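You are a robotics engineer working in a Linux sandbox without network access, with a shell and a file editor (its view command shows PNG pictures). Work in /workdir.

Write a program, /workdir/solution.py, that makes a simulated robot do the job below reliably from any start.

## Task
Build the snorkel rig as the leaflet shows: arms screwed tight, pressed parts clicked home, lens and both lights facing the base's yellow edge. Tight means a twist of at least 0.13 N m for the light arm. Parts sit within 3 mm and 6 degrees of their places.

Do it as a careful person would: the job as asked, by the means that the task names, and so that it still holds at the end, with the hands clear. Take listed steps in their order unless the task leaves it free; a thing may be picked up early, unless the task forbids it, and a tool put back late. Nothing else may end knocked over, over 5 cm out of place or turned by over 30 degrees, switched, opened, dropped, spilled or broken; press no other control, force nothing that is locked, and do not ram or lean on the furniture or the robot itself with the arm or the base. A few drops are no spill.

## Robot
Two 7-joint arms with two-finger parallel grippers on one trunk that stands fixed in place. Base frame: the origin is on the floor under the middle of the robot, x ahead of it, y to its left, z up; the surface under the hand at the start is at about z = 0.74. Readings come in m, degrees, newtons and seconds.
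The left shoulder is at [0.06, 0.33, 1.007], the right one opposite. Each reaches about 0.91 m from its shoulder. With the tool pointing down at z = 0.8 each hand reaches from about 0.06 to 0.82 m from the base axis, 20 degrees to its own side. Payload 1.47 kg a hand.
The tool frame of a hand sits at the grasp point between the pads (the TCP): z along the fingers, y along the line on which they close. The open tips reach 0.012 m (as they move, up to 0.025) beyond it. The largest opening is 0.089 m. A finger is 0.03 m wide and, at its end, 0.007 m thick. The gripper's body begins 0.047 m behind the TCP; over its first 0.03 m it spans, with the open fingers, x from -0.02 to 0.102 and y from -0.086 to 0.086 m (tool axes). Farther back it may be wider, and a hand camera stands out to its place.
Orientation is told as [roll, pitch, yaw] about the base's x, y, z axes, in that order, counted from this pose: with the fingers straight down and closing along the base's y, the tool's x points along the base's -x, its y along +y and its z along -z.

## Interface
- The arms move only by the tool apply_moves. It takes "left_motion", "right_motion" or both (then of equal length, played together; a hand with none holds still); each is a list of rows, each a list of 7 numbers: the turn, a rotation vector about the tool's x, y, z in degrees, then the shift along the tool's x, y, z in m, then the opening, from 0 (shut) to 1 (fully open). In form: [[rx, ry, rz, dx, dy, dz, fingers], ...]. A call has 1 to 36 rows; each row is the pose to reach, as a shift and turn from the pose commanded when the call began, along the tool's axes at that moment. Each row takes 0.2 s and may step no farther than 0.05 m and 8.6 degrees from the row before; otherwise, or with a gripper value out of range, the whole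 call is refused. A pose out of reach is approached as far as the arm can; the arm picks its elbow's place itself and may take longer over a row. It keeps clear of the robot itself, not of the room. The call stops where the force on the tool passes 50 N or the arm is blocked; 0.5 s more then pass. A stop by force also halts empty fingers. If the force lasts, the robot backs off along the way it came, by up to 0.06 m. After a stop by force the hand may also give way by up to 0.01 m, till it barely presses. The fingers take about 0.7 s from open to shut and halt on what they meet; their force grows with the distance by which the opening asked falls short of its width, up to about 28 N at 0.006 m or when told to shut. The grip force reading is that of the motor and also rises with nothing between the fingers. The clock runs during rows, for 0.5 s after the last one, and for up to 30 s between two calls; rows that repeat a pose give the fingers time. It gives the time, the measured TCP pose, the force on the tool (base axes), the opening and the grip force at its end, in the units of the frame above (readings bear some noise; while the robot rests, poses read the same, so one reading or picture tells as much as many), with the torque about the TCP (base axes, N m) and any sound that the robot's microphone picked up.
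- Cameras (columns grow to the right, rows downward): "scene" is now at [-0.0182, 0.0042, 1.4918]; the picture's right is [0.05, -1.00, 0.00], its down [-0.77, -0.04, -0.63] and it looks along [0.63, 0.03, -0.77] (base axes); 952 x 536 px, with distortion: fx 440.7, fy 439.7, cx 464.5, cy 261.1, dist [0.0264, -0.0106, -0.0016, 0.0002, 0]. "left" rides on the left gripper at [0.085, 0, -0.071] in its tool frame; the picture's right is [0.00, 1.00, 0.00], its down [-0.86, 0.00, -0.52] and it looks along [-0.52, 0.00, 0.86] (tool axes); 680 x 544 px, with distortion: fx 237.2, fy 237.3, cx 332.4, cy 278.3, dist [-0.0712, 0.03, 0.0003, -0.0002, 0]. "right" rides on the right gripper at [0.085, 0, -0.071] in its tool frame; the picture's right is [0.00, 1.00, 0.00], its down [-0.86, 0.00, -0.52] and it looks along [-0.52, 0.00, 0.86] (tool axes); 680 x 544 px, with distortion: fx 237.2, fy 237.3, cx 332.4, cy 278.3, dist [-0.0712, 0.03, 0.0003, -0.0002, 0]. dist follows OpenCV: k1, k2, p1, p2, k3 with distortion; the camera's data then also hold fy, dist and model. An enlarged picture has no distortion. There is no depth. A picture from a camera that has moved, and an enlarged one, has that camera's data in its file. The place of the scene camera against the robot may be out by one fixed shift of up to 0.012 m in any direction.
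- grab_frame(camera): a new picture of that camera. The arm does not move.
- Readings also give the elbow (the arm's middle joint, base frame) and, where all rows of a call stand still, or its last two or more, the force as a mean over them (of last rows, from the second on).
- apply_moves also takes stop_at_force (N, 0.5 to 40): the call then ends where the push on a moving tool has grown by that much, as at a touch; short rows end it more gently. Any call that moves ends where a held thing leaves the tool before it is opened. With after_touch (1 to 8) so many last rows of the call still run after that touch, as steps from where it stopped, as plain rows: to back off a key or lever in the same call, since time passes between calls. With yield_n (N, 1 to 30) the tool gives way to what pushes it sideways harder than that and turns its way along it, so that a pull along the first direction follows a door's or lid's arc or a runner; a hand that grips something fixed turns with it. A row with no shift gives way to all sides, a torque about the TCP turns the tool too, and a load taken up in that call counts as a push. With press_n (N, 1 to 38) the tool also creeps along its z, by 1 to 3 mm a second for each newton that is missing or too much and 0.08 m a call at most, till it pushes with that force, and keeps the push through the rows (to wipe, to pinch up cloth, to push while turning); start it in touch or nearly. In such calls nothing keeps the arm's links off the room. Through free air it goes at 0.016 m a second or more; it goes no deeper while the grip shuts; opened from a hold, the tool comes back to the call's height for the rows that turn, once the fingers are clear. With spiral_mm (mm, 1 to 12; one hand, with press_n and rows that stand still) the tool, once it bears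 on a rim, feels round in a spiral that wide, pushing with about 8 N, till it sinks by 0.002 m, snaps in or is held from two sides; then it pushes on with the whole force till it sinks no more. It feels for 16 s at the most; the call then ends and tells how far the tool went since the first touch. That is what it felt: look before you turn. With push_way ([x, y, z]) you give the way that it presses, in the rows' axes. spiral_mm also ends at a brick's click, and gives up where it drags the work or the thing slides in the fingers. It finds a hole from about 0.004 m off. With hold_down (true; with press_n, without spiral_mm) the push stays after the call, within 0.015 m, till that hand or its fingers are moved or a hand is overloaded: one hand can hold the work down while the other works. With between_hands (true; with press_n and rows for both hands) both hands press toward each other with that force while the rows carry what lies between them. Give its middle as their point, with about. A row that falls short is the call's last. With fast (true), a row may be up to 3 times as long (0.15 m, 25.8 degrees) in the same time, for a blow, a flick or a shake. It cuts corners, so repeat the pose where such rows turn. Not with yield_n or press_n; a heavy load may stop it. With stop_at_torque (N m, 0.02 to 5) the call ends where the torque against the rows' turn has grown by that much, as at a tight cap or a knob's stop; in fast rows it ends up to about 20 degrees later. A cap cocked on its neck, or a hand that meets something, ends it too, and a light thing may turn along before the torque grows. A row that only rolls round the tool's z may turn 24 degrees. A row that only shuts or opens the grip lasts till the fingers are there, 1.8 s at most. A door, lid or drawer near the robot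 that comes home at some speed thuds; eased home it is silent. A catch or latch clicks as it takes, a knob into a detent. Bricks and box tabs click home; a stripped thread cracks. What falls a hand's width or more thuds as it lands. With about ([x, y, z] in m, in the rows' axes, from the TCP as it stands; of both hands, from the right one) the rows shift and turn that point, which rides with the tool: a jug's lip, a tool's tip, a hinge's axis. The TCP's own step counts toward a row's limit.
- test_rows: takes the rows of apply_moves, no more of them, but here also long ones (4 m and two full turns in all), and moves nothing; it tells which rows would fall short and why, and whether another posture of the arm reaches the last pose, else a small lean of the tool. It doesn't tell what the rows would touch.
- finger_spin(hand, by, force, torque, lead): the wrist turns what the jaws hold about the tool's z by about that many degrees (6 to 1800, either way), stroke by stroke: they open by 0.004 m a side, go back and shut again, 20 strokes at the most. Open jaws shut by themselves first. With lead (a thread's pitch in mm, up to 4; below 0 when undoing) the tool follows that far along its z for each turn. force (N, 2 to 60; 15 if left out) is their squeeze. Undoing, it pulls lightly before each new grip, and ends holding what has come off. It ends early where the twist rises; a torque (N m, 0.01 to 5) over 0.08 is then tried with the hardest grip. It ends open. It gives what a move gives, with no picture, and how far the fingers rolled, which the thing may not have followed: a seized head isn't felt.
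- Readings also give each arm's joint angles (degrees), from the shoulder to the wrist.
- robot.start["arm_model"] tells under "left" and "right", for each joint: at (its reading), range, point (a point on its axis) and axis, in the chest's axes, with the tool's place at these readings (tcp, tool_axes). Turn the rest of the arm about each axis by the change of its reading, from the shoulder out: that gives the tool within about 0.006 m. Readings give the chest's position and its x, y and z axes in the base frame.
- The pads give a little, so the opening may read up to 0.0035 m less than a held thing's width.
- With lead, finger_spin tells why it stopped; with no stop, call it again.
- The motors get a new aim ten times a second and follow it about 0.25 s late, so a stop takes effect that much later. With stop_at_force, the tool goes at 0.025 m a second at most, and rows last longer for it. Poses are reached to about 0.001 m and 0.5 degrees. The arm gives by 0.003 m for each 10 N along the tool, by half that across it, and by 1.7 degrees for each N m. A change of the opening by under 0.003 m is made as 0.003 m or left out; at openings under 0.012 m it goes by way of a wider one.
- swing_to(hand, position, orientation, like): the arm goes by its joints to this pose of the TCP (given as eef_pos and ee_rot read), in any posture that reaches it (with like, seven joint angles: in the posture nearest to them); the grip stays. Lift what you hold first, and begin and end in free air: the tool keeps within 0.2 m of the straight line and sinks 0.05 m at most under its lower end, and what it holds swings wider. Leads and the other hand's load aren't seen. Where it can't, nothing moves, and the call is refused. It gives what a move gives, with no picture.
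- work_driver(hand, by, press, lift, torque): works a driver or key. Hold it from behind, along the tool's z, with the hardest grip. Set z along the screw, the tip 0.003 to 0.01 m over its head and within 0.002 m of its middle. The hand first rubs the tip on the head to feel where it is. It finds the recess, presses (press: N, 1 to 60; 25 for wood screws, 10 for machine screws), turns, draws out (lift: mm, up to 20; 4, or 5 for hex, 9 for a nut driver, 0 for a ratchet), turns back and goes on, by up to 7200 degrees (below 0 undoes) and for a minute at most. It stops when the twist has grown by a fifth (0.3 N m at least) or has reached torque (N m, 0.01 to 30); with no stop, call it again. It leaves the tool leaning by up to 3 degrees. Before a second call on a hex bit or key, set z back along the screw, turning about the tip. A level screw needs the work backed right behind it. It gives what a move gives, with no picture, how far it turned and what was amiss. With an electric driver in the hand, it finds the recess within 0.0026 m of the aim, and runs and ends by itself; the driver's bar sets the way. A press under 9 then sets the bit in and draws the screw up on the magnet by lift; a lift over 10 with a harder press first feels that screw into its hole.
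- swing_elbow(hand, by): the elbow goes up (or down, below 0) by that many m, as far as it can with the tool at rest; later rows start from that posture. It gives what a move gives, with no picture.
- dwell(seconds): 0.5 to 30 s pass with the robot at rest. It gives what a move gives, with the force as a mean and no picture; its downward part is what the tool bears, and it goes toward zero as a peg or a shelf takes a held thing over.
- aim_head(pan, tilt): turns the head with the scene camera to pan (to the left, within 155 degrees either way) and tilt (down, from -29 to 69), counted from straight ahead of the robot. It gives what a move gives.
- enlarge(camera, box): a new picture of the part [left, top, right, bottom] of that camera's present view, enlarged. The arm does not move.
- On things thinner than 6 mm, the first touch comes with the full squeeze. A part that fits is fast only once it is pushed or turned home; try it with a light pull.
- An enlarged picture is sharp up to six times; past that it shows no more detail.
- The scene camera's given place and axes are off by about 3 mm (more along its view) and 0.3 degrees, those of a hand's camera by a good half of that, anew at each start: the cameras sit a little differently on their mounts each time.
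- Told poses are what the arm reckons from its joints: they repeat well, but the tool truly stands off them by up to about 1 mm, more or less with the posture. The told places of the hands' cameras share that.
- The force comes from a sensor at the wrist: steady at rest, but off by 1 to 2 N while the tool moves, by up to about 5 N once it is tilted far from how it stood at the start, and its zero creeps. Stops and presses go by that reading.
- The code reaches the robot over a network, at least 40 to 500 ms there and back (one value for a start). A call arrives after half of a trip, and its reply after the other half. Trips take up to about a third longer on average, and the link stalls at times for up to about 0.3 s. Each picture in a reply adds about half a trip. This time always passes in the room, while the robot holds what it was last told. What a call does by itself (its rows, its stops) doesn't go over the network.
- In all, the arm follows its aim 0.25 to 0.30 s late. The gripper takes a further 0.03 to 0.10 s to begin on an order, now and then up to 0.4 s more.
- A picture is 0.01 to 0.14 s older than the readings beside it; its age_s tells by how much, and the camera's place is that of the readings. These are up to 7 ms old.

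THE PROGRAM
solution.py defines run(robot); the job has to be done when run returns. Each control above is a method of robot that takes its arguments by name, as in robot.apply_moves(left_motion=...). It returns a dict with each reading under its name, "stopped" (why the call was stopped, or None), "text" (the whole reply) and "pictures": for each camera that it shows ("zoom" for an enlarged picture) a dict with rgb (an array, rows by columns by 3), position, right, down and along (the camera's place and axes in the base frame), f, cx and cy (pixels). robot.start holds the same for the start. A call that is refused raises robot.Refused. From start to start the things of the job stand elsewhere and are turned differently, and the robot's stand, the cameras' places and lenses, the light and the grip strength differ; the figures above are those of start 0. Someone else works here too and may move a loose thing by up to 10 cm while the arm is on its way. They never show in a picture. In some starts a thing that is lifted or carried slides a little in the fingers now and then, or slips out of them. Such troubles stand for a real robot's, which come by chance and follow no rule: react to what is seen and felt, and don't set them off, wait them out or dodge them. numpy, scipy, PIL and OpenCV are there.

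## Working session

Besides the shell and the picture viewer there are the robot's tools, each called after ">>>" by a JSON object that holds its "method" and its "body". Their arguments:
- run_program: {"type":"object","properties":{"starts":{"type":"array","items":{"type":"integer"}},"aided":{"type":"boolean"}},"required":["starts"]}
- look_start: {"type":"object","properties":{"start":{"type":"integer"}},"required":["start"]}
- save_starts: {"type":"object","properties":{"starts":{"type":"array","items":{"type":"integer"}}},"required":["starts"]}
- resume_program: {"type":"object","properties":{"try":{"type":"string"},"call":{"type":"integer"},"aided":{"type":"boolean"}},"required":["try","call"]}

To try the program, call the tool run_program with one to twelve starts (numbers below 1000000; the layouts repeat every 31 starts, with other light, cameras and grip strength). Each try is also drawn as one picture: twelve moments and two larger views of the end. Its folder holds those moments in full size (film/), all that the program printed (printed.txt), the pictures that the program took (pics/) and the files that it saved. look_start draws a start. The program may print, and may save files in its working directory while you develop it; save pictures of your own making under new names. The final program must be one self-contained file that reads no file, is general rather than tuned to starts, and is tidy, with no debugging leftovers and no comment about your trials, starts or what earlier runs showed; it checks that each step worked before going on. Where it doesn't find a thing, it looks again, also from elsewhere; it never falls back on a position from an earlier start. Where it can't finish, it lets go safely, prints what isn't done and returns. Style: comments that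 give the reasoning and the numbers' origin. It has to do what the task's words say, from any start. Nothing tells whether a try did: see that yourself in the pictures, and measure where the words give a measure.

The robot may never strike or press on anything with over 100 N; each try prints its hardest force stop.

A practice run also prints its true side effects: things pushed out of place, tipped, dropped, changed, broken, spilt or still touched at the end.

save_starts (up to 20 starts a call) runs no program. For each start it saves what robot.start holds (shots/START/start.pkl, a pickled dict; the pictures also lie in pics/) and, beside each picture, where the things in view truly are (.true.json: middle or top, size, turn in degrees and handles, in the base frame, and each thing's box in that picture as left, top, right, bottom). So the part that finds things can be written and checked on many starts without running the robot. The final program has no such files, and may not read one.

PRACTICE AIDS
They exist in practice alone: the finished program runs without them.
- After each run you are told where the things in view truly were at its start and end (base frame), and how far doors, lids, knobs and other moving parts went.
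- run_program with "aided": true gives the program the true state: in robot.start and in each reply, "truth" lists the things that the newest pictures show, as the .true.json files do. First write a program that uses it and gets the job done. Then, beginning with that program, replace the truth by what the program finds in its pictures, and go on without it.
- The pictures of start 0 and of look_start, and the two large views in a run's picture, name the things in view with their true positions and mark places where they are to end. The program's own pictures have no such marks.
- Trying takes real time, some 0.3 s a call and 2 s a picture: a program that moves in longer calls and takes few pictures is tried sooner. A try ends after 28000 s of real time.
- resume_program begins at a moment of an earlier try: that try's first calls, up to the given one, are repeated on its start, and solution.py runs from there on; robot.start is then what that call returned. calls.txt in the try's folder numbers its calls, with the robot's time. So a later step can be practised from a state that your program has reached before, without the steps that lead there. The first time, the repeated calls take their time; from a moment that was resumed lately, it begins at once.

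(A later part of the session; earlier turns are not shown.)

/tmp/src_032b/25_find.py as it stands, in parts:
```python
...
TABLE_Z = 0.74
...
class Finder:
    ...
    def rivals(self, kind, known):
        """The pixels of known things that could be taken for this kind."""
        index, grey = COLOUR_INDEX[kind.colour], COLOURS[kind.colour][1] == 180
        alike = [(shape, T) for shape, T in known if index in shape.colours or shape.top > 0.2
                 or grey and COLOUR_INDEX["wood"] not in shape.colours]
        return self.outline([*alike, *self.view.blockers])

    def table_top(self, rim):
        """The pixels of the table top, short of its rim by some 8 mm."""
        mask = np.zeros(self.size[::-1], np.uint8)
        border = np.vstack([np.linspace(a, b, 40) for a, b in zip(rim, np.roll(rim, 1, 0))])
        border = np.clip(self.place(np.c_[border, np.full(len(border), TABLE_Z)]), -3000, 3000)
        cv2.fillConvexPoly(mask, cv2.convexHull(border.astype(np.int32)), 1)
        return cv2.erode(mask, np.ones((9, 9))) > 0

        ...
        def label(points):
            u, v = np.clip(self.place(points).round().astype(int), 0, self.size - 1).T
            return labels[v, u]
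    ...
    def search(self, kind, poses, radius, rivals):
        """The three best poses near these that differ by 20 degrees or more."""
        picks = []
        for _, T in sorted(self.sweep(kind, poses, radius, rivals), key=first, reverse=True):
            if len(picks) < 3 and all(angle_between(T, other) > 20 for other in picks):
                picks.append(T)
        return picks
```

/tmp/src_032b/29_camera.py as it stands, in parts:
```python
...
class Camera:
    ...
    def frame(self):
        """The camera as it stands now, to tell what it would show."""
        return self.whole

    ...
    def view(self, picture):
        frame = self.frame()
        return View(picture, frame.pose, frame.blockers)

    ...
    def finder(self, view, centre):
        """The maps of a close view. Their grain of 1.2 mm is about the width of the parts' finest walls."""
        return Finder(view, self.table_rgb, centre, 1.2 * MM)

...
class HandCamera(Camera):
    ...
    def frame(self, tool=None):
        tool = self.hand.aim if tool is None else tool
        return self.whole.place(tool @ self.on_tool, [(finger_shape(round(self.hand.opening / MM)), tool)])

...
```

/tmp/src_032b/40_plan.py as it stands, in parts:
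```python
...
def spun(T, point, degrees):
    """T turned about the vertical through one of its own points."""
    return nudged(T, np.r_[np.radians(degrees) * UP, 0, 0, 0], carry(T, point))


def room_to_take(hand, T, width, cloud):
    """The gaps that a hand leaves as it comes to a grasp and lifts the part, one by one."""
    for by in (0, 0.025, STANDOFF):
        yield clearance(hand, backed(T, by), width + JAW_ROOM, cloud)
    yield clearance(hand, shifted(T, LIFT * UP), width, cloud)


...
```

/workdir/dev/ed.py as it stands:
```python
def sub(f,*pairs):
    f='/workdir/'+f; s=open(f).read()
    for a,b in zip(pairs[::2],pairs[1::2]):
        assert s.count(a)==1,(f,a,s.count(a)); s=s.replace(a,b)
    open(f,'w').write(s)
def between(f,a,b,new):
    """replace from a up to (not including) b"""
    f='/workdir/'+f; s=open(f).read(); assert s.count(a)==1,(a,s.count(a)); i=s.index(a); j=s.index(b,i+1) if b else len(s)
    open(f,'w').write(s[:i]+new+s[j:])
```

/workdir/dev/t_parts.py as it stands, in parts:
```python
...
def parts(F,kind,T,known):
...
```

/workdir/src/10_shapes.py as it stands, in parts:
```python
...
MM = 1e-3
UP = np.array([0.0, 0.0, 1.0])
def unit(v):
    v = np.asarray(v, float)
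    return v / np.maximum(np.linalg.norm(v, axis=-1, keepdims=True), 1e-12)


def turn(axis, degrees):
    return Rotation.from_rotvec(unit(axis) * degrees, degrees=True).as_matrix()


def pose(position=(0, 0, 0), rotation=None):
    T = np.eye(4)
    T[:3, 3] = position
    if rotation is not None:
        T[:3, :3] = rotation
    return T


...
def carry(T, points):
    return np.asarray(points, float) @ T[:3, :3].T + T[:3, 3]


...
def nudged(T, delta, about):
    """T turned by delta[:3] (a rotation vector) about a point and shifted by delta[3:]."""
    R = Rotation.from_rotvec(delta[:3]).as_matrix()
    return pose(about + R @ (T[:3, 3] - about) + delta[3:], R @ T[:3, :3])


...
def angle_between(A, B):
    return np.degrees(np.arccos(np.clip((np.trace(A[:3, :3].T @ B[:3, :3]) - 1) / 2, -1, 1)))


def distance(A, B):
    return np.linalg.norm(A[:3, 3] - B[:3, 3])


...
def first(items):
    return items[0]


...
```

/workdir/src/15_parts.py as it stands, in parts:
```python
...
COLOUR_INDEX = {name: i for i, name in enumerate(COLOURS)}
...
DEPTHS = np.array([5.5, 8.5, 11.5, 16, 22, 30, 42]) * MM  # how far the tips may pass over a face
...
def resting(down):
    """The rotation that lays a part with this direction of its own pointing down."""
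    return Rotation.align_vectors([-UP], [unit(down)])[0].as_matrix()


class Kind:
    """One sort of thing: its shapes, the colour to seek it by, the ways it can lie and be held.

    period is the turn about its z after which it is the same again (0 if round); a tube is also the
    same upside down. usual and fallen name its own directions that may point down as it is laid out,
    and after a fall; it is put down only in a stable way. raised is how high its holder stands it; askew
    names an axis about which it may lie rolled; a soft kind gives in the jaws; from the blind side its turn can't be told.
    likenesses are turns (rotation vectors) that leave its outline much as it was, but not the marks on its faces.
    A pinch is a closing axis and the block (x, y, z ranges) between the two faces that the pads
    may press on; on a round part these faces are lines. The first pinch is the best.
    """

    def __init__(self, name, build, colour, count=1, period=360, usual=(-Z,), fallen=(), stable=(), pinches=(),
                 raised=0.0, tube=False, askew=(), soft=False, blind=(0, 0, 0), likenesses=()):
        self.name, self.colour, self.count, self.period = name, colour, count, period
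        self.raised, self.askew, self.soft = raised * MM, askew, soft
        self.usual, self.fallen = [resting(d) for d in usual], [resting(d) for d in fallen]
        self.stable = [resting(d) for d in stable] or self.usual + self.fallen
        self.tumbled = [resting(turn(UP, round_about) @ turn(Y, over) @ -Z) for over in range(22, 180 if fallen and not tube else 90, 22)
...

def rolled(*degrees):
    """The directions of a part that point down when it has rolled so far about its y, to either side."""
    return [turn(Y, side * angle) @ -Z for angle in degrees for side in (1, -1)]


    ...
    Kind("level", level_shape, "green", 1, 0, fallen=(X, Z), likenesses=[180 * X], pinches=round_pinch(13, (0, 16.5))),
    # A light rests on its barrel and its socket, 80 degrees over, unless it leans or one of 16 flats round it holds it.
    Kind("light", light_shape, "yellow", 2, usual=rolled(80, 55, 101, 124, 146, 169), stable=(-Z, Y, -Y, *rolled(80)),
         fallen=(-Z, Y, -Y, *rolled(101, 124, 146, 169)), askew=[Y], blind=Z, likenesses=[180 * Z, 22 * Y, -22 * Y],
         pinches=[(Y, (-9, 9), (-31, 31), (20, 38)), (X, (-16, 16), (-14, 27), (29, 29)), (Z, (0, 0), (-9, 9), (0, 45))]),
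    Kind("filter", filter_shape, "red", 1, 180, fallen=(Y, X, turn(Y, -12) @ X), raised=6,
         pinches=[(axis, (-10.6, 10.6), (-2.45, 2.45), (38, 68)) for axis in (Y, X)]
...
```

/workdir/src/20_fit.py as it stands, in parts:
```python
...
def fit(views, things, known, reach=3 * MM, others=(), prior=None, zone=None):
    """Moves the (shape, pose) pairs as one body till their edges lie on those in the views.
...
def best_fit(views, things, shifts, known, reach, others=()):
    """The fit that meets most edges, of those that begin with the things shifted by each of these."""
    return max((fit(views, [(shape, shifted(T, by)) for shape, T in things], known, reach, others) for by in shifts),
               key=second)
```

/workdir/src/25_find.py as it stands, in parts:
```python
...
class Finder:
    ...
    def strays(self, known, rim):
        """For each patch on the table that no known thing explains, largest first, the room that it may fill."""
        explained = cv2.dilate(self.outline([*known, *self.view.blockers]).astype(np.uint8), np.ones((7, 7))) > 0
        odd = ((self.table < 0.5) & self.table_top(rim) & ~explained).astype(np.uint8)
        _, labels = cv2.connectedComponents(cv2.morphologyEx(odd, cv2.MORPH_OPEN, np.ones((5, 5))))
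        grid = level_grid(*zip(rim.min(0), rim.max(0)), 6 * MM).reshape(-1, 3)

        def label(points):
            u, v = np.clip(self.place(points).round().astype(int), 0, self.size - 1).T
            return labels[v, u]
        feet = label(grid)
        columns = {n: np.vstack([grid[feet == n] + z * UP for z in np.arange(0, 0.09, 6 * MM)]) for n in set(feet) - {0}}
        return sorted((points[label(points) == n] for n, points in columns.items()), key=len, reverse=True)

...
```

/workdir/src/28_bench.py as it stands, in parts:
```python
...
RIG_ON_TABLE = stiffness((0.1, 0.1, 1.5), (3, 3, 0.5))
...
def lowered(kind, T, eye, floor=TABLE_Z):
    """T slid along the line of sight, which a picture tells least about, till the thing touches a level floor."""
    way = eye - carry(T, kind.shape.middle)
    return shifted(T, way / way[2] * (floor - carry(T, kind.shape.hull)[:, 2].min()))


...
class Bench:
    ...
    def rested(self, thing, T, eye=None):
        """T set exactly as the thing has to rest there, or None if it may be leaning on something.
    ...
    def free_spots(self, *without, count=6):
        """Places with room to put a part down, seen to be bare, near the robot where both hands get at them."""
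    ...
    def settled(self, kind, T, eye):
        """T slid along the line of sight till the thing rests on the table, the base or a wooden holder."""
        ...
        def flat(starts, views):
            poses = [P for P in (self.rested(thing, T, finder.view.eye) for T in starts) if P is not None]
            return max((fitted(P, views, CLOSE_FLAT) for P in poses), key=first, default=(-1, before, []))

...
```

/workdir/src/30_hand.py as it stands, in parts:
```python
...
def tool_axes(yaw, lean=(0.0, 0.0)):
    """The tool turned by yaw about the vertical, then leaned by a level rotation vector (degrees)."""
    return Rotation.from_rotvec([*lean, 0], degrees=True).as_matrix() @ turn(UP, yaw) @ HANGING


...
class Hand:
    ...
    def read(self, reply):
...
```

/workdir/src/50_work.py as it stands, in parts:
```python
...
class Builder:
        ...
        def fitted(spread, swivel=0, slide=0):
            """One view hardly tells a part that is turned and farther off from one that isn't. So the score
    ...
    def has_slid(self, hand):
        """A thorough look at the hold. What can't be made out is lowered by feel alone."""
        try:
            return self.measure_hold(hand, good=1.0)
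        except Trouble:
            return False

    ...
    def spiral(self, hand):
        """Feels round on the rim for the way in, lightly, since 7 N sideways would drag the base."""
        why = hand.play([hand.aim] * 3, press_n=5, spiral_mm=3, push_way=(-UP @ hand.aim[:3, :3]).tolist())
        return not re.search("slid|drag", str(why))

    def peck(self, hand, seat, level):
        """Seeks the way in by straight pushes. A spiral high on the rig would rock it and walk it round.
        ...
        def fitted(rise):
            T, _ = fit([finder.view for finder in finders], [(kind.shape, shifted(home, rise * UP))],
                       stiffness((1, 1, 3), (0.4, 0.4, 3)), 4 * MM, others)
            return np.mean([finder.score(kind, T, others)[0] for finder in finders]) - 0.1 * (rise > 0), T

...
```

```bash
cd /workdir; cat src/00_head.py src/29_camera.py src/40_plan.py; awk 'length>125{print FILENAME": "FNR": "length}' src/*.py | wc -l; awk 'length>120' src/*.py | wc -l
```

```text
import contextlib
import copy
import functools
import itertools
import re

import cv2
import numpy as np
from scipy.spatial import cKDTree
from scipy.spatial.transform import Rotation
# ----------------------------------------------------------------------------------------------
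# The cameras
# ----------------------------------------------------------------------------------------------

class Camera:
    """What the head's and the hands' cameras have in common."""

    def __init__(self, robot, name, picture):
        self.robot, self.name = robot, name
        self.whole = View(picture)
        self.table_rgb = table_colour(self.whole)

    def frame(self):
        """The camera as it stands now, to tell what it would show."""
        return self.whole

    def box(self, points):
        """The frame-shaped part of the picture that holds these points, for an enlargement of up to 5."""
        frame = self.frame()
        uv = np.clip(frame.project(points), 0, frame.size)
        half = np.clip((np.ptp(uv, axis=0) / frame.size).max(), 0.2, 1) * frame.size / 2
        middle = np.clip((uv.min(0) + uv.max(0)) / 2, half, frame.size - half)
        return np.r_[middle - half, middle + half]

    def enlarged(self, box):
        return self.robot.enlarge(camera=self.name, box=[int(round(b)) for b in box])["pictures"]["zoom"]

    def view(self, picture):
        frame = self.frame()
        return View(picture, frame.pose, frame.blockers)

    def look(self, points, margin=0.0):
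        """An enlarged view of these points and so much round them."""
        return self.view(self.enlarged(self.box(np.vstack([points + way * margin for way in (X, Y, -X, -Y)]))))

    def finder(self, view, centre):
        """The maps of a close view. Their grain of 1.2 mm is about the width of the parts' finest walls."""
        return Finder(view, self.table_rgb, centre, 1.2 * MM)

    def panorama(self, points):
        """One view of these points at a finer grain than a single picture has, joined from four."""
        box = self.box(points).reshape(2, 2)
        cuts, overlap = np.linspace(*box, 3), 0.03 * (box[1] - box[0])
        tiles = [[(cuts[i, 0], cuts[j, 1]) - overlap, (cuts[i + 1, 0], cuts[j + 1, 1]) + overlap]
                 for i in (0, 1) for j in (0, 1)]
        pictures = [self.enlarged(np.clip(tile, 0, self.whole.size).ravel()) for tile in tiles]
        f = np.mean([p["f"] for p in pictures])
        corners = np.array([(np.array(corner) - (p["cx"], p["cy"])) / p["f"]
                            for p in pictures for corner in ((0, 0), p["rgb"].shape[1::-1])]) * f
        centre, size = -corners.min(0), tuple(int(n) for n in np.ptp(corners, axis=0))
        rgb = np.zeros((*size[::-1], 3), np.uint8)
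        for p in pictures:
            k = f / p["f"]
            warp = np.array([[k, 0, centre[0] - k * p["cx"]], [0, k, centre[1] - k * p["cy"]]])
            cv2.warpAffine(np.ascontiguousarray(p["rgb"]), warp, size, rgb, cv2.INTER_LINEAR, cv2.BORDER_TRANSPARENT)
        return self.view(dict(pictures[0], rgb=rgb, f=f, fy=f, cx=centre[0], cy=centre[1]))


class HandCamera(Camera):
    def __init__(self, hand):
        super().__init__(hand.robot, hand.name, hand.robot.start["pictures"][hand.name])
        self.hand = hand
        # By the robot's description it looks inward by 31.15 degrees.
        self.on_tool = pose(HAND_EYE, turn(Y, -31.15) @ np.array([Y, -X, Z]).T)

    def frame(self, tool=None):
        tool = self.hand.aim if tool is None else tool
        return self.whole.place(tool @ self.on_tool, [(finger_shape(round(self.hand.opening / MM)), tool)])

    def calibrate(self):
        """Finds how the camera truly sits from its own open fingers, which is what it has to guide.

        The spreads are those told for a hand camera's mount: 0.17 degrees, most shift along its view.
        A finger's edges lie 2.5 mm apart, so the fit is begun at that spacing, out to three spreads.
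        """
        tool, fingers = self.hand.aim, finger_shape(round(self.hand.opening / MM))
        tips = fingers.rims[fingers.rims[:, 13] > 0, :3]
        views = [self.look(carry(tool, tips[side * tips[:, 1] > 0]), 0.005) for side in (-1, 1)]
        for view in views:
            view.blockers = []
        axes = views[0].pose[:3, :3]
        shifts = np.array([*itertools.product(range(-1, 2), range(-1, 2), range(-3, 4))]) @ axes.T * 2.5 * MM
        T, met = best_fit(views, [(fingers, tool)], shifts, stiffness(0.17, (1.5, 1.5, 2.5), axes), 3 * MM)
        if met > 0.3:
            self.on_tool = inverse(T) @ tool @ self.on_tool
        return met
# ----------------------------------------------------------------------------------------------
# Planning: where a hand fits, by which way it gets there, and which grasps take a part home
# ----------------------------------------------------------------------------------------------

STEEPEST = 56  # degrees of lean; beyond it the wrist comes down among the things on the table
STANDOFF = 0.06  # a hand looks at a part from this far back along its fingers
LIFT = 0.035  # clears the holders' pegs and slot, and the things' own neighbours
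JAW_ROOM = 0.018  # the jaws open this much wider than a part to come over it
RELEASE = 0.009  # and this much to let it go
RELAY_COST = 4.0  # of putting a part down and taking it anew, on the scale of Hand.effort


def clearance(hand, T, width, cloud, load=None):
    """The least gap, up to 30 mm, between the cloud or the table and a hand at T with its load."""
    most = 0.03
    local = carry(inverse(T), cloud)
    near = local[(np.abs(local - (0.03, 0, -0.14)) < (0.125, 0.13, 0.2)).all(1)]
    gripper = gripper_shape(round(min(width, WIDEST) / MM))
    gaps = [gripper.gap(near).min(initial=most), carry(T, gripper.hull)[:, 2].min() - TABLE_Z]
    # The elbow rides above the line from the shoulder, so a 75 mm sleeve round that line holds the forearm.
    ways = hand.wrists(T) - hand.shoulder
    high = cloud[cloud[:, 2] > hand.shoulder[2] + min(ways[:, 2].min(), 0) - 0.11] - hand.shoulder
    reach, squares = high @ ways.T, (ways * ways).sum(1)
    along = np.clip(reach / squares, 0, 1)
    gaps.append(np.sqrt(np.abs((high * high).sum(1)[:, None] - along * (2 * reach - along * squares)).min(initial=1.0)) - 0.075)
    if load:
        shape, held = load
        local = carry(inverse(held), local)
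        near = local[np.linalg.norm(local - shape.middle, axis=1) < shape.radius + most]
        gaps += [shape.gap(near).min(initial=most), carry(T @ held, shape.hull)[:, 2].min() - TABLE_Z]
    return min(gaps)


def backed(T, by):
    return T @ pose((0, 0, -by))


def spun(T, point, degrees):
    """T turned about the vertical through one of its own points."""
    return nudged(T, np.r_[np.radians(degrees) * UP, 0, 0, 0], carry(T, point))


def room_to_take(hand, T, width, cloud):
    """The gaps that a hand leaves as it comes to a grasp and lifts the part, one by one."""
    for by in (0, 0.025, STANDOFF):
        yield clearance(hand, backed(T, by), width + JAW_ROOM, cloud)
    yield clearance(hand, shifted(T, LIFT * UP), width, cloud)


def find_way(hand, goal, cloud):
    """Poses, a row apart, that take a hand to the goal by the lowest way that leaves 20 mm of room.

    Failing that it is the roomiest way, and None if each would come within 4 mm of something.
    """
    start, width, load = hand.aim, hand.opening, hand.held and (hand.held.kind.rough, hand.hold)

    def via(T, z, other=None):
        place = T[:3, 3] if other is None else other
        T = pose((*place[:2], max(z, T[2, 3])), T[:3, :3])
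        for _ in range(30):
            if np.isfinite(hand.effort(T, rolls=False)):
                break
            T = shifted(T, 0.01 * unit((hand.shoulder - T[:3, 3]) * (1, 1, 0)))
        return T

    def ways():
        yield [goal]
        heights = np.arange(min(start[2, 3], goal[2, 3]) + 0.03, 1.2, 0.04)
        for z in heights:
            yield [via(start, z), goal]
            yield [via(goal, z), goal]
            yield [via(start, z), via(goal, z), goal]
        for z, x, y in itertools.product(heights[::2], (0.32, 0.45), (0.2, 0.4, 0.0)):
            yield [via(start, z), via(goal, z, (x, hand.side * y)), via(goal, z), goal]

    ends = [min(0.02, clearance(hand, T, width, cloud, load) - MM) for T in (start, goal)]
    best = (-np.inf, None)
    for corners in ways():
        worst = np.inf
        for T in hand.steps(corners, 0.015, 6.0):
            # Near either end there can be no more room than the end itself has.
            asked = min(0.02, *(room + 0.25 * distance(T, end) for room, end in zip(ends, (start, goal))))
            gap = clearance(hand, T, width, cloud, load) if np.isfinite(hand.effort(T, 0.004, False)) else -1
            worst = min(worst, gap - asked if gap > min(asked, 4 * MM) else -np.inf)
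            if worst <= best[0]:
                break
        if worst > best[0]:
            best = (worst, corners)
        if worst >= 0:
            break
    return best[1] and hand.steps(best[1])


class Route:
    """The cheapest chain of grasps that takes a part from where it is to one of its seats.

    Each link is one hand with one grasp. Between links the part rests on a free spot of the table,
    which lets it change hands, come into easy reach or be turned over by up to twice STEEPEST.
    All poses are first costed by reach alone; only those on the best chain are checked for room,
    and the chain is sought anew till all of it has been checked.

    It gives hand, grasp (the tool in the part's frame), width, start (the part's pose, spun to
    suit), end (where that grasp takes it) and final (whether that is a seat). Without a seat it
    ends on a free spot. The hands keep clear of the bench's cloud, unless another is given.
    With skew, the jaws come down that many degrees off square, and turn the part as they shut.
    """

    def __init__(self, bench, hands, thing, seat, holder=None, barred=(), cloud=None, skew=0):
        kind = self.kind = thing.kind
        self.skew, self.spread = skew, 0.026 * np.tan(np.radians(abs(skew)))  # the jaws have to be that much wider
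        self.hands, self.seat, self.cloud = hands, seat, bench.cloud(thing) if cloud is None else cloud
        if holder:
            # What has slid far out of the jaws may still be lowered into a plain seat, but not pressed or screwed.
            depth = max(holder.firmness - holder.sunk, MM)
            firmness = holder.firmness if seat and not seat.fixing and depth > 2 * MM else depth
            grasps, starts = [(inverse(holder.hold), holder.width, firmness, 0), *kind.grasps], []
        else:
            # Tenths of a mm of error in its height shouldn't decide whether the tips keep off the table.
            rested = bench.rested(thing, thing.pose)
            exact = rested is not None and distance(rested, thing.pose) < 2 * MM and angle_between(rested, thing.pose) < 3
            start = spun(rested if exact else thing.pose, kind.shape.middle, skew)
            grasps, starts = kind.grasps, [start @ same for same in kind.alike]
        self.tools, self.widths, self.firmness, self.ranks = (np.array(column) for column in zip(*grasps))
        seats = [seat.pose(bench) @ spin for spin in kind.spins] if seat else []
        spots, now = bench.free_spots(thing), holder.aim @ holder.hold if holder else thing.pose
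        rests = [T for spot in spots for T in kind.all_yaws(kind.stable, spot, TABLE_Z, 30)]
        groups = [[T @ spin for spin in kind.spins if abs((T @ spin)[2, 1]) < 0.1 or kind.period] for T in rests]
        # Failing a stable way, a part is let down as it hangs, and left to topple.
        hanging = [[T] for spot in spots if not seat for T in kind.all_yaws([now[:3, :3]], spot, TABLE_Z + 4 * MM, 30)]
        groups += hanging
        self.poses = np.array([*starts, *seats, *itertools.chain(*groups)])
        self.first_seat, self.first_rest = len(starts), len(starts) + len(seats)
        self.node = np.repeat(np.arange(len(groups)), [len(group) for group in groups])
        self.cost = self.costs()
        self.cost[len(self.poses) - len(hanging):] += 2 * RELAY_COST
        if not seat:  # what is only put aside is best left the way up that it was
            self.cost[self.first_rest:] += 1.5 * (1 - np.abs(self.poses[self.first_rest:, 2, :3] @ now[2, :3]))[:, None, None]
        self.checked = np.zeros(self.cost.shape, bool)
        for hand, T in barred:
            self.bar(hand, T)
        self.found = self.solve(holder)

    def costs(self):
        """cost[pose, hand, grasp] from lean, reach, the wrist's turn and the table alone."""
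        cost = np.full((len(self.poses), len(self.hands), len(self.tools)), np.inf)
        p, g = np.nonzero(-self.poses[:, 2, :3] @ self.tools[:, :3, 2].T > np.cos(np.radians(STEEPEST)))
        tools = self.poses[p] @ self.tools[g]
        tips = tools[:, 2, 3] + tools[:, 2, 2] * tip_reach(self.widths[g])
        low = tips - 0.015 * np.abs(tools[:, 2, 0]) - (self.widths[g] / 2 + 0.012) * np.abs(tools[:, 2, 1])
        seated = (p >= self.first_seat) & (p < self.first_rest)
        lean = np.degrees(np.arccos(np.clip(-tools[:, 2, 2], -1, 1)))
        easy = self.seat.lean if self.seat else 1
        # The hand's camera stands out so far that it is the first to meet the table on that side.
        low = np.minimum(low, tools[:, 2] @ (0.114, 0, -0.055, 1))
        # A shallow grip lets a part swivel; a leaning hand is worse at a seat than over the table.
        own = 0.008 / self.firmness[g] + 0.5 * self.ranks[g] + (lean / np.where(seated, easy, 45)) ** 2
        # A part that lies off the table rests on something, be it known or not; the tips keep to half its height.
        floors = np.array([carry(T, self.kind.shape.hull)[:, 2].min() for T in self.poses[:self.first_seat]] + [TABLE_Z])
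        floor = (TABLE_Z + np.maximum(floors[np.minimum(p, self.first_seat)], TABLE_Z)) / 2
        own[(low < floor + 1.2 * MM) | seated & ((lean > 1.8 * easy + 3) | (self.firmness[g] < 5 * MM))] = np.inf
        raised = tools.copy()
        raised[:, 2, 3] += np.where(seated, self.seat.travel + 0.02 if self.seat else 0, LIFT)
        for h, hand in enumerate(self.hands):
            cost[p, h, g] = own + np.max([hand.effort(T) for T in (tools, raised, backed(tools, STANDOFF))], 0)
        return cost

    def bar(self, hand, T):
        """Rules out tool poses close to one that failed."""
        tools = self.poses[:, None] @ self.tools
        close = (np.linalg.norm(tools[..., :3, 3] - T[:3, 3], axis=-1) < 0.03) \
            & ((tools[..., :3, :3] * T[:3, :3]).sum((-1, -2)) > 1 + 2 * np.cos(np.radians(22)))
        self.cost[:, self.hands.index(hand)][close] = np.inf

    def crowding(self, p, h, g):
        """What it costs that a hand has little room at this pose; infinite if it has none."""
        hand, part, width = self.hands[h], self.poses[p], self.widths[g]
        T = part @ self.tools[g]
        own = carry(part, self.kind.cloud)
        if clearance(hand, T, width + RELEASE, own) < 0.5 * MM:
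            return np.inf
        if self.first_seat <= p < self.first_rest:
            tests = [(T, width), (T, width + RELEASE), (backed(T, 0.03), width + RELEASE),
                     (shifted(T, self.seat.travel / 2 * UP), width)]
            return np.inf if any(clearance(hand, *test, self.cloud) < 1.2 * MM for test in tests) else 0.0
        if p >= self.first_rest and self.kind.rough.gap(carry(inverse(part), self.cloud)).min() < 0.02:
            return np.inf
        gaps = list(itertools.takewhile(lambda gap: gap > 1.2 * MM, room_to_take(hand, T, width + self.spread, self.cloud)))
        return 1.5 * max(0.0, 1 - min(gaps) / (8 * MM)) if len(gaps) == 4 else np.inf

    def chain(self, holder):
        """The best chain by the present costs, as (pose, hand, grasp) numbers for each taking and leaving."""
        starts, seats, rests = np.split(self.cost, [self.first_seat, self.first_rest])
        bounds = np.flatnonzero(np.diff(self.node, prepend=-1))
        nodes = np.minimum.reduceat(rests, bounds) if len(rests) else rests
        taking = starts.min(0, initial=np.inf)
        if holder:
            taking[self.hands.index(holder), 0] = 0.0
        # leaving[k]: the cost from holding the part in some grasp on, with k more rests on the way.
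        leaving, onward = [seats.min(0, initial=np.inf)], [None]
        for k in range(4):
            onward.append(RELAY_COST + (nodes + leaving[k]).min((1, 2)) if self.seat or k else np.zeros(len(nodes)))
            leaving.append((nodes + onward[-1][:, None, None]).min(0, initial=np.inf))
            totals = [(taking + cost).min() for cost in leaving]
            if min(totals) < RELAY_COST * (k + 2):
                break
        k = int(np.argmin(totals))
        if not np.isfinite(totals[k]):
            return None
        h, g = np.unravel_index((taking + leaving[k]).argmin(), taking.shape)
        links = [] if holder else [(starts[:, h, g].argmin(), h, g)]
        while k > 0:
            node = (nodes[:, h, g] + onward[k]).argmin()
            rows = self.first_rest + np.flatnonzero(self.node == node)
            links.append((rows[self.cost[rows, h, g].argmin()], h, g))
            k -= 1
            if not self.seat and k == 0:
                return links
            h, g = np.unravel_index((nodes[node] + leaving[k]).argmin(), taking.shape)
            links.append((rows[self.cost[rows, h, g].argmin()], h, g))
        return [*links, (self.first_seat + seats[:, h, g].argmin(), h, g)]

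    def solve(self, holder):
        while links := self.chain(holder):
            unchecked = [link for link in links if not self.checked[link]]
            for link in unchecked:
                self.cost[link] += self.crowding(*link)
                self.checked[link] = True
            if not unchecked:
                p, h, g = links[0 if holder else 1]
                self.hand, self.width, self.firm = self.hands[h], self.widths[g], self.firmness[g]
                self.end, self.final = self.poses[p], p < self.first_rest
                self.start = spun(self.poses[links[0][0]], self.kind.shape.middle, -self.skew)
                tips = carry(self.tools[g], tip_reach(self.width) * Z)
                self.twist = inverse(self.start) @ spun(self.start, tips, self.skew)
                self.grasp = self.twist @ self.tools[g]
                return True
        return False
10
29
```

```bash
cd /workdir; sleep 420; cat /tmp/roll_b.txt /tmp/roll_b.err
```

```text
cat: /tmp/roll_b.txt: No such file or directory
```

```bash
cd /workdir; awk 'length>120{print FILENAME":"FNR": "$0}' src/*.py
```

```text
src/10_shapes.py:159:                 self.barrels.append(np.c_[at + run * w, np.tile([*w, start[0], weight, len(self.solids)], (len(run), 1))])
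src/10_shapes.py:227:             parts.append(tuple(a[sine[:, 0] < 0.9] for a in (core + radius * out, along, barrels[:, 7], out, barrels[:, 8])))
src/15_parts.py:180:     names an axis about which it may lie rolled; a soft kind gives in the jaws; from the blind side its turn can't be told.
src/15_parts.py:192:         self.tumbled = [resting(turn(UP, round_about) @ turn(Y, over) @ -Z) for over in range(22, 180 if fallen and not tube else 90, 22)
src/15_parts.py:199:         self.likenesses = [nudged(np.eye(4), np.r_[np.radians(each), 0, 0, 0], self.shape.middle) for each in likenesses]
src/15_parts.py:223:             for aside, depth in itertools.product((-0.01, 0, 0.01) if stub else (0,), DEPTHS if angle % 10 == 0 else [0.0048]):
src/15_parts.py:275:          pinches=[(Y, (-9, 9), (-31, 31), (20, 38)), (X, (-16, 16), (-14, 27), (29, 29)), (Z, (0, 0), (-9, 9), (0, 45))]),
src/15_parts.py:284:     Kind("bar", bar_shape, "steel", 1, 180, usual=[turn(X, a) @ -Z for a in (0, 20, 40)], fallen=[Y], stable=[-Z], askew=[X],
src/25_find.py:107:         columns = {n: np.vstack([grid[feet == n] + z * UP for z in np.arange(0, 0.09, 6 * MM)]) for n in set(feet) - {0}}
src/25_find.py:112:         colour = self.maps[COLOUR_INDEX[kind.colour]] * self.table_top(rim) * cv2.erode(np.uint8(~rivals), np.ones((5, 5)))
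src/28_bench.py:112:             return lowered(kind, flat, middle + UP if eye is None else eye) if down[2] < np.cos(np.radians(160)) else None
src/28_bench.py:187:             turned = max(itertools.starmap(fitted, itertools.product((-8, -5, -2, 2, 5, 8), (-0.1, 0, 0.1))), key=second)
src/28_bench.py:233:                     tried[key] = [fit([finder.view], [(kind.shape, self.settled(kind, T, eye))], spread, 5 * MM, known)[0]
src/28_bench.py:289:             rolled = [lowered(kind, nudged(before, np.r_[before[:3, :3] @ axis * angle, 0, 0, 0], middle), finder.view.eye, floor)
src/30_hand.py:103:         return np.where(beyond, np.inf, np.maximum(0, (stretch - 0.54) / 0.09) ** 2 + (roll / 150) ** 4 + 0.1 * roll / 150)
src/30_hand.py:131:             out += [pose(here[:3, 3] + (there[:3, 3] - here[:3, 3]) * t, tool_axes(yaw + spin * t, lean + (next_lean - lean) * t))
src/30_hand.py:222:         """Comes to push straight down with this force, unless a click or a give of 3 mm comes first; tells whether it did.
src/30_hand.py:254:         """Turns what the jaws hold on its thread by up to so many degrees; gives whether it came tight, and how far it went."""
src/40_plan.py:25:     gaps.append(np.sqrt(np.abs((high * high).sum(1)[:, None] - along * (2 * reach - along * squares)).min(initial=1.0)) - 0.075)
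src/40_plan.py:120:             exact = rested is not None and distance(rested, thing.pose) < 2 * MM and angle_between(rested, thing.pose) < 3
src/40_plan.py:137:             self.cost[self.first_rest:] += 1.5 * (1 - np.abs(self.poses[self.first_rest:, 2, :3] @ now[2, :3]))[:, None, None]
src/40_plan.py:158:         floors = np.array([carry(T, self.kind.shape.hull)[:, 2].min() for T in self.poses[:self.first_seat]] + [TABLE_Z])
src/40_plan.py:187:         gaps = list(itertools.takewhile(lambda gap: gap > 1.2 * MM, room_to_take(hand, T, width + self.spread, self.cloud)))
src/50_work.py:66:                 alike = max([np.cos(np.radians(55)), *(unit(frame.eye - middle) @ unit(each.view.eye - middle) for each in earlier)])
src/50_work.py:221:                 best = max(best, best_fit(views, rig, shifts @ flat[:3, :3].T, RIG_ON_TABLE, 4 * MM, others), key=second)
src/50_work.py:262:         """The loose parts that keep a hand from a thing, the worst first. They are to be put outside that arm's lane."""
src/50_work.py:269:         room = {other: min(room_to_take(route.hand, route.start @ route.grasp, route.width, carry(other.pose, other.kind.cloud)))
src/50_work.py:320:             moved = distance(thing.pose @ route.grasp, grasp) > 0.005 or angle_between(thing.pose @ route.grasp, grasp) > 8
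src/50_work.py:510:             if self.has_slid(hand) or not may_search or not (self.peck(hand, seat, level) if seat.aimed else self.spiral(hand)):
```

```bash
cd /workdir; python3 - <<'EOF'
exec(open('/workdir/dev/ed.py').read())
sub('src/10_shapes.py',
'''                self.barrels.append(np.c_[at + run * w, np.tile([*w, start[0], weight, len(self.solids)], (len(run), 1))])
''','''                marks = np.tile([*w, start[0], weight, len(self.solids)], (len(run), 1))
                self.barrels.append(np.c_[at + run * w, marks])
''','''            parts.append(tuple(a[sine[:, 0] < 0.9] for a in (core + radius * out, along, barrels[:, 7], out, barrels[:, 8])))
''','''            columns = core + radius * out, along, barrels[:, 7], out, barrels[:, 8]
            parts.append(tuple(a[sine[:, 0] < 0.9] for a in columns))
''')
between('src/15_parts.py','    period is the turn about its z','    A pinch is a closing axis','''    period is the turn about its z after which it is the same again (0 if round); a tube is also the
    same upside down. usual and fallen name its own directions that may point down as it is laid out,
    and after a fall; it is put down only in a stable way. raised is how high its holder stands it.
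    askew names an axis about which it may lie rolled, a soft kind gives in the jaws, and from the
    blind side its turn can't be told. likenesses are turns (rotation vectors) that leave its outline
    much as it was, but not the marks on its faces.

''')
sub('src/15_parts.py',
'''        self.tumbled = [resting(turn(UP, round_about) @ turn(Y, over) @ -Z) for over in range(22, 180 if fallen and not tube else 90, 22)
''','''        self.tumbled = [resting(turn(UP, round_about) @ turn(Y, over) @ -Z)
                        for over in range(22, 180 if fallen and not tube else 90, 22)
''','''        self.likenesses = [nudged(np.eye(4), np.r_[np.radians(each), 0, 0, 0], self.shape.middle) for each in likenesses]
''','''        self.likenesses = [nudged(pose(), np.r_[np.radians(each), 0, 0, 0], self.shape.middle) for each in likenesses]
''','''            for aside, depth in itertools.product((-0.01, 0, 0.01) if stub else (0,), DEPTHS if angle % 10 == 0 else [0.0048]):
''','''            depths = DEPTHS if angle % 10 == 0 else [0.0048]
            for aside, depth in itertools.product((-0.01, 0, 0.01) if stub else (0,), depths):
''','''    # A light rests on its barrel and its socket, 80 degrees over, unless it leans or one of 16 flats round it holds it.
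    Kind("light", light_shape, "yellow", 2, usual=rolled(80, 55, 101, 124, 146, 169), stable=(-Z, Y, -Y, *rolled(80)),
         fallen=(-Z, Y, -Y, *rolled(101, 124, 146, 169)), askew=[Y], blind=Z, likenesses=[180 * Z, 22 * Y, -22 * Y],
         pinches=[(Y, (-9, 9), (-31, 31), (20, 38)), (X, (-16, 16), (-14, 27), (29, 29)), (Z, (0, 0), (-9, 9), (0, 45))]),
''','''    # A light rests on its barrel and its socket, 80 degrees over. Its ribs can hold it at every 22.5 degrees
    # beyond that, and on the board's edge its socket hangs lower.
    Kind("light", light_shape, "yellow", 2, usual=rolled_by(80, 55, 101, 124, 146, 169),
         fallen=(-Z, Y, -Y, *rolled_by(101, 124, 146, 169)), stable=(-Z, Y, -Y, *rolled_by(80)),
         askew=[Y], blind=Z, likenesses=[180 * Z, 22 * Y, -22 * Y],
         pinches=[(Y, (-9, 9), (-31, 31), (20, 38)), (X, (-16, 16), (-14, 27), (29, 29)),
                  (Z, (0, 0), (-9, 9), (0, 45))]),
''','def rolled(*degrees):','def rolled_by(*degrees):',
'''    Kind("bar", bar_shape, "steel", 1, 180, usual=[turn(X, a) @ -Z for a in (0, 20, 40)], fallen=[Y], stable=[-Z], askew=[X],
         pinches=[(Y, (-15, 15), (-14, 14), (0, 8)), (X, (-4.9, 4.9), (0, 0), (8, 17))]),
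''','''    Kind("bar", bar_shape, "steel", 1, 180, usual=[turn(X, a) @ -Z for a in (0, 20, 40)], fallen=[Y], stable=[-Z],
         askew=[X], pinches=[(Y, (-15, 15), (-14, 14), (0, 8)), (X, (-4.9, 4.9), (0, 0), (8, 17))]),
''')
sub('src/25_find.py',
'''        feet = label(grid)
        columns = {n: np.vstack([grid[feet == n] + z * UP for z in np.arange(0, 0.09, 6 * MM)]) for n in set(feet) - {0}}
''','''        feet, heights = label(grid), np.arange(0, 0.09, 6 * MM)
        columns = {n: np.vstack([grid[feet == n] + z * UP for z in heights]) for n in set(feet) - {0}}
''','''        colour = self.maps[COLOUR_INDEX[kind.colour]] * self.table_top(rim) * cv2.erode(np.uint8(~rivals), np.ones((5, 5)))
''','''        unclaimed = cv2.erode(np.uint8(~rivals), np.ones((5, 5)))
        colour = self.maps[COLOUR_INDEX[kind.colour]] * self.table_top(rim) * unclaimed
''')
sub('src/28_bench.py',
'''            return lowered(kind, flat, middle + UP if eye is None else eye) if down[2] < np.cos(np.radians(160)) else None
''','''            near = down[2] < np.cos(np.radians(160))
            return lowered(kind, flat, middle + UP if eye is None else eye) if near else None
''','''            turned = max(itertools.starmap(fitted, itertools.product((-8, -5, -2, 2, 5, 8), (-0.1, 0, 0.1))), key=second)
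''','''            turned = max((fitted(degrees, x) for degrees in (-8, -5, -2, 2, 5, 8) for x in (-0.1, 0, 0.1)), key=second)
''','''                    tried[key] = [fit([finder.view], [(kind.shape, self.settled(kind, T, eye))], spread, 5 * MM, known)[0]
                                  for T in finder.search(kind, poses, max(0.02, width * kind.shape.radius), rivals)]
''','''                    guesses = [self.settled(kind, T, eye)
                               for T in finder.search(kind, poses, max(0.02, width * kind.shape.radius), rivals)]
                    tried[key] = [fit([finder.view], [(kind.shape, T)], spread, 5 * MM, known)[0] for T in guesses]
''','''            rolled = [lowered(kind, nudged(before, np.r_[before[:3, :3] @ axis * angle, 0, 0, 0], middle), finder.view.eye, floor)
                      for axis in kind.askew for angle in np.radians(range(-90, 91, 15))]
            return [before, *rolled, *finder.search(kind, poses, radius, finder.rivals(kind, others))]
''','''            rolled = [nudged(before, np.r_[before[:3, :3] @ axis * angle, 0, 0, 0], middle)
                      for axis in kind.askew for angle in np.radians(range(-90, 91, 15))]
            return [before, *(lowered(kind, T, finder.view.eye, floor) for T in rolled),
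                    *finder.search(kind, poses, radius, finder.rivals(kind, others))]
''')
sub('src/30_hand.py',
'''        return np.where(beyond, np.inf, np.maximum(0, (stretch - 0.54) / 0.09) ** 2 + (roll / 150) ** 4 + 0.1 * roll / 150)
''','''        strain = np.maximum(0, (stretch - 0.54) / 0.09) ** 2 + (roll / 150) ** 4 + 0.1 * roll / 150
        return np.where(beyond, np.inf, strain)
''','''            out += [pose(here[:3, 3] + (there[:3, 3] - here[:3, 3]) * t, tool_axes(yaw + spin * t, lean + (next_lean - lean) * t))
                    for t in np.arange(1, n + 1) / n]
''','''            for t in np.arange(1, n + 1) / n:
                axes = tool_axes(yaw + spin * t, lean + (next_lean - lean) * t)
                out.append(pose(here[:3, 3] + (there - here)[:3, 3] * t, axes))
''','''        """Comes to push straight down with this force, unless a click or a give of 3 mm comes first; tells whether it did.
''','''        """Comes to push straight down with this force; tells whether it did. A click or 3 mm of way end it early.
''','''        """Turns what the jaws hold on its thread by up to so many degrees; gives whether it came tight, and how far it went."""
''','''        """Turns the held part on its thread by up to so many degrees; gives whether it came tight, and the turn."""
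''')
sub('src/40_plan.py',
'''    gaps.append(np.sqrt(np.abs((high * high).sum(1)[:, None] - along * (2 * reach - along * squares)).min(initial=1.0)) - 0.075)
''','''    apart = (high * high).sum(1)[:, None] - along * (2 * reach - along * squares)
    gaps.append(np.sqrt(np.abs(apart).min(initial=1.0)) - 0.075)
''','''            rested = bench.rested(thing, thing.pose)
            exact = rested is not None and distance(rested, thing.pose) < 2 * MM and angle_between(rested, thing.pose) < 3
            start = spun(rested if exact else thing.pose, kind.shape.middle, skew)
''','''            rested = bench.rested(thing, now)
            exact = rested is not None and distance(rested, now) < 2 * MM and angle_between(rested, now) < 3
            start = spun(rested if exact else now, kind.shape.middle, skew)
''','''        if holder:
            # What has slid''','''        now = holder.aim @ holder.hold if holder else thing.pose
        if holder:
            # What has slid''','''        spots, now = bench.free_spots(thing), holder.aim @ holder.hold if holder else thing.pose
''','''        spots = bench.free_spots(thing)
''','''            self.cost[self.first_rest:] += 1.5 * (1 - np.abs(self.poses[self.first_rest:, 2, :3] @ now[2, :3]))[:, None, None]
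''','''            alike = np.abs(self.poses[self.first_rest:, 2, :3] @ now[2, :3])
            self.cost[self.first_rest:] += 1.5 * (1 - alike)[:, None, None]
''','''        floors = np.array([carry(T, self.kind.shape.hull)[:, 2].min() for T in self.poses[:self.first_seat]] + [TABLE_Z])
''','''        floors = np.r_[[carry(T, self.kind.shape.hull)[:, 2].min() for T in self.poses[:self.first_seat]], TABLE_Z]
''','''        gaps = list(itertools.takewhile(lambda gap: gap > 1.2 * MM, room_to_take(hand, T, width + self.spread, self.cloud)))
''','''        room = room_to_take(hand, T, width + self.spread, self.cloud)
        gaps = list(itertools.takewhile(lambda gap: gap > 1.2 * MM, room))
''')
sub('src/50_work.py',
'''                alike = max([np.cos(np.radians(55)), *(unit(frame.eye - middle) @ unit(each.view.eye - middle) for each in earlier)])
''','''                cosines = [unit(frame.eye - middle) @ unit(each.view.eye - middle) for each in earlier]
                alike = max([np.cos(np.radians(55)), *cosines])
''','''                best = max(best, best_fit(views, rig, shifts @ flat[:3, :3].T, RIG_ON_TABLE, 4 * MM, others), key=second)
''','''                found = best_fit(views, rig, shifts @ flat[:3, :3].T, RIG_ON_TABLE, 4 * MM, others)
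                best = max(best, found, key=second)
''','''        """The loose parts that keep a hand from a thing, the worst first. They are to be put outside that arm's lane."""
''','''        """The loose parts that keep a hand from a thing, worst first. They are to be put outside that arm's lane."""
''','''        room = {other: min(room_to_take(route.hand, route.start @ route.grasp, route.width, carry(other.pose, other.kind.cloud)))
''','''        grasp = route.start @ route.grasp
        room = {other: min(room_to_take(route.hand, grasp, route.width, carry(other.pose, other.kind.cloud)))
''','''            moved = distance(thing.pose @ route.grasp, grasp) > 0.005 or angle_between(thing.pose @ route.grasp, grasp) > 8
''','''            anew = thing.pose @ route.grasp
            moved = distance(anew, grasp) > 0.005 or angle_between(anew, grasp) > 8
''','''            if self.has_slid(hand) or not may_search or not (self.peck(hand, seat, level) if seat.aimed else self.spiral(hand)):
                break
''','''            if self.has_slid(hand) or not may_search:
                break
            if not (self.peck(hand, seat, level) if seat.aimed else self.spiral(hand)):
                break
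''')
EOF
awk 'length>120{print FILENAME":"FNR": "$0}' src/*.py; sed -n 1,90p src/10_shapes.py; cat /tmp/roll_b.txt
```

```text
# ----------------------------------------------------------------------------------------------
# Rigid poses and shapes
# ----------------------------------------------------------------------------------------------

MM = 1e-3
UP = np.array([0.0, 0.0, 1.0])


def unit(v):
    v = np.asarray(v, float)
    return v / np.maximum(np.linalg.norm(v, axis=-1, keepdims=True), 1e-12)


def turn(axis, degrees):
    return Rotation.from_rotvec(unit(axis) * degrees, degrees=True).as_matrix()


def pose(position=(0, 0, 0), rotation=None):
    T = np.eye(4)
    T[:3, 3] = position
    if rotation is not None:
        T[:3, :3] = rotation
    return T


def upright(x, y, z, yaw=0.0):
    return pose((x, y, z), turn(UP, yaw))


def inverse(T):
    return pose(-T[:3, :3].T @ T[:3, 3], T[:3, :3].T)


def carry(T, points):
    return np.asarray(points, float) @ T[:3, :3].T + T[:3, 3]


def shifted(T, by):
    return pose(T[:3, 3] + by, T[:3, :3])


def nudged(T, delta, about):
    """T turned by delta[:3] (a rotation vector) about a point and shifted by delta[3:]."""
    R = Rotation.from_rotvec(delta[:3]).as_matrix()
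    return pose(about + R @ (T[:3, 3] - about) + delta[3:], R @ T[:3, :3])


def offset_from(T, prior, about):
    """The delta with which nudged takes prior to T."""
    step = T @ inverse(prior)
    return np.r_[Rotation.from_matrix(step[:3, :3]).as_rotvec(), carry(step, about) - about]


def yaw_of(T):
    return np.degrees(np.arctan2(T[1, 0], T[0, 0]))


def lean_of(T):
    return np.degrees(np.arccos(np.clip(T[2, 2], -1, 1)))


def angle_between(A, B):
    return np.degrees(np.arccos(np.clip((np.trace(A[:3, :3].T @ B[:3, :3]) - 1) / 2, -1, 1)))


def distance(A, B):
    return np.linalg.norm(A[:3, 3] - B[:3, 3])


def wrapped(degrees, period=360.0):
    return (degrees + period / 2) % period - period / 2


def first(items):
    return items[0]


def second(items):
    return items[1]


def spaced(low, high, step):
    """The middles of equal pieces of low..high that are about one step long."""
    n = max(1, int(round((high - low) / step)))
    return low + (np.arange(n) + 0.5) * (high - low) / n


class Shape:
    """A rigid thing made of boxes and turned pieces (sizes given in mm, kept in m).
cat: /tmp/roll_b.txt: No such file or directory
```

```bash
cd /workdir; ls; ls src; wc -l src/*; tail -n 60 /tmp/roll_b.txt | cut -c1-200; cat /tmp/roll_b.err | tail; ps aux | grep python | head
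```

```text
dev
pics
runs
shots
solution.py
src
start0
00_head.py
10_shapes.py
15_parts.py
20_fit.py
25_find.py
28_bench.py
29_camera.py
30_hand.py
40_plan.py
50_work.py
    10 src/00_head.py
   256 src/10_shapes.py
   356 src/15_parts.py
   173 src/20_fit.py
   192 src/25_find.py
   319 src/28_bench.py
    86 src/29_camera.py
   260 src/30_hand.py
   241 src/40_plan.py
   678 src/50_work.py
  2571 total
agent    15454  0.0  0.0   4320  2604 ?        S    09:47   0:00 grep pythontail: cannot open '/tmp/roll_b.txt' for reading: No such file or directory
```

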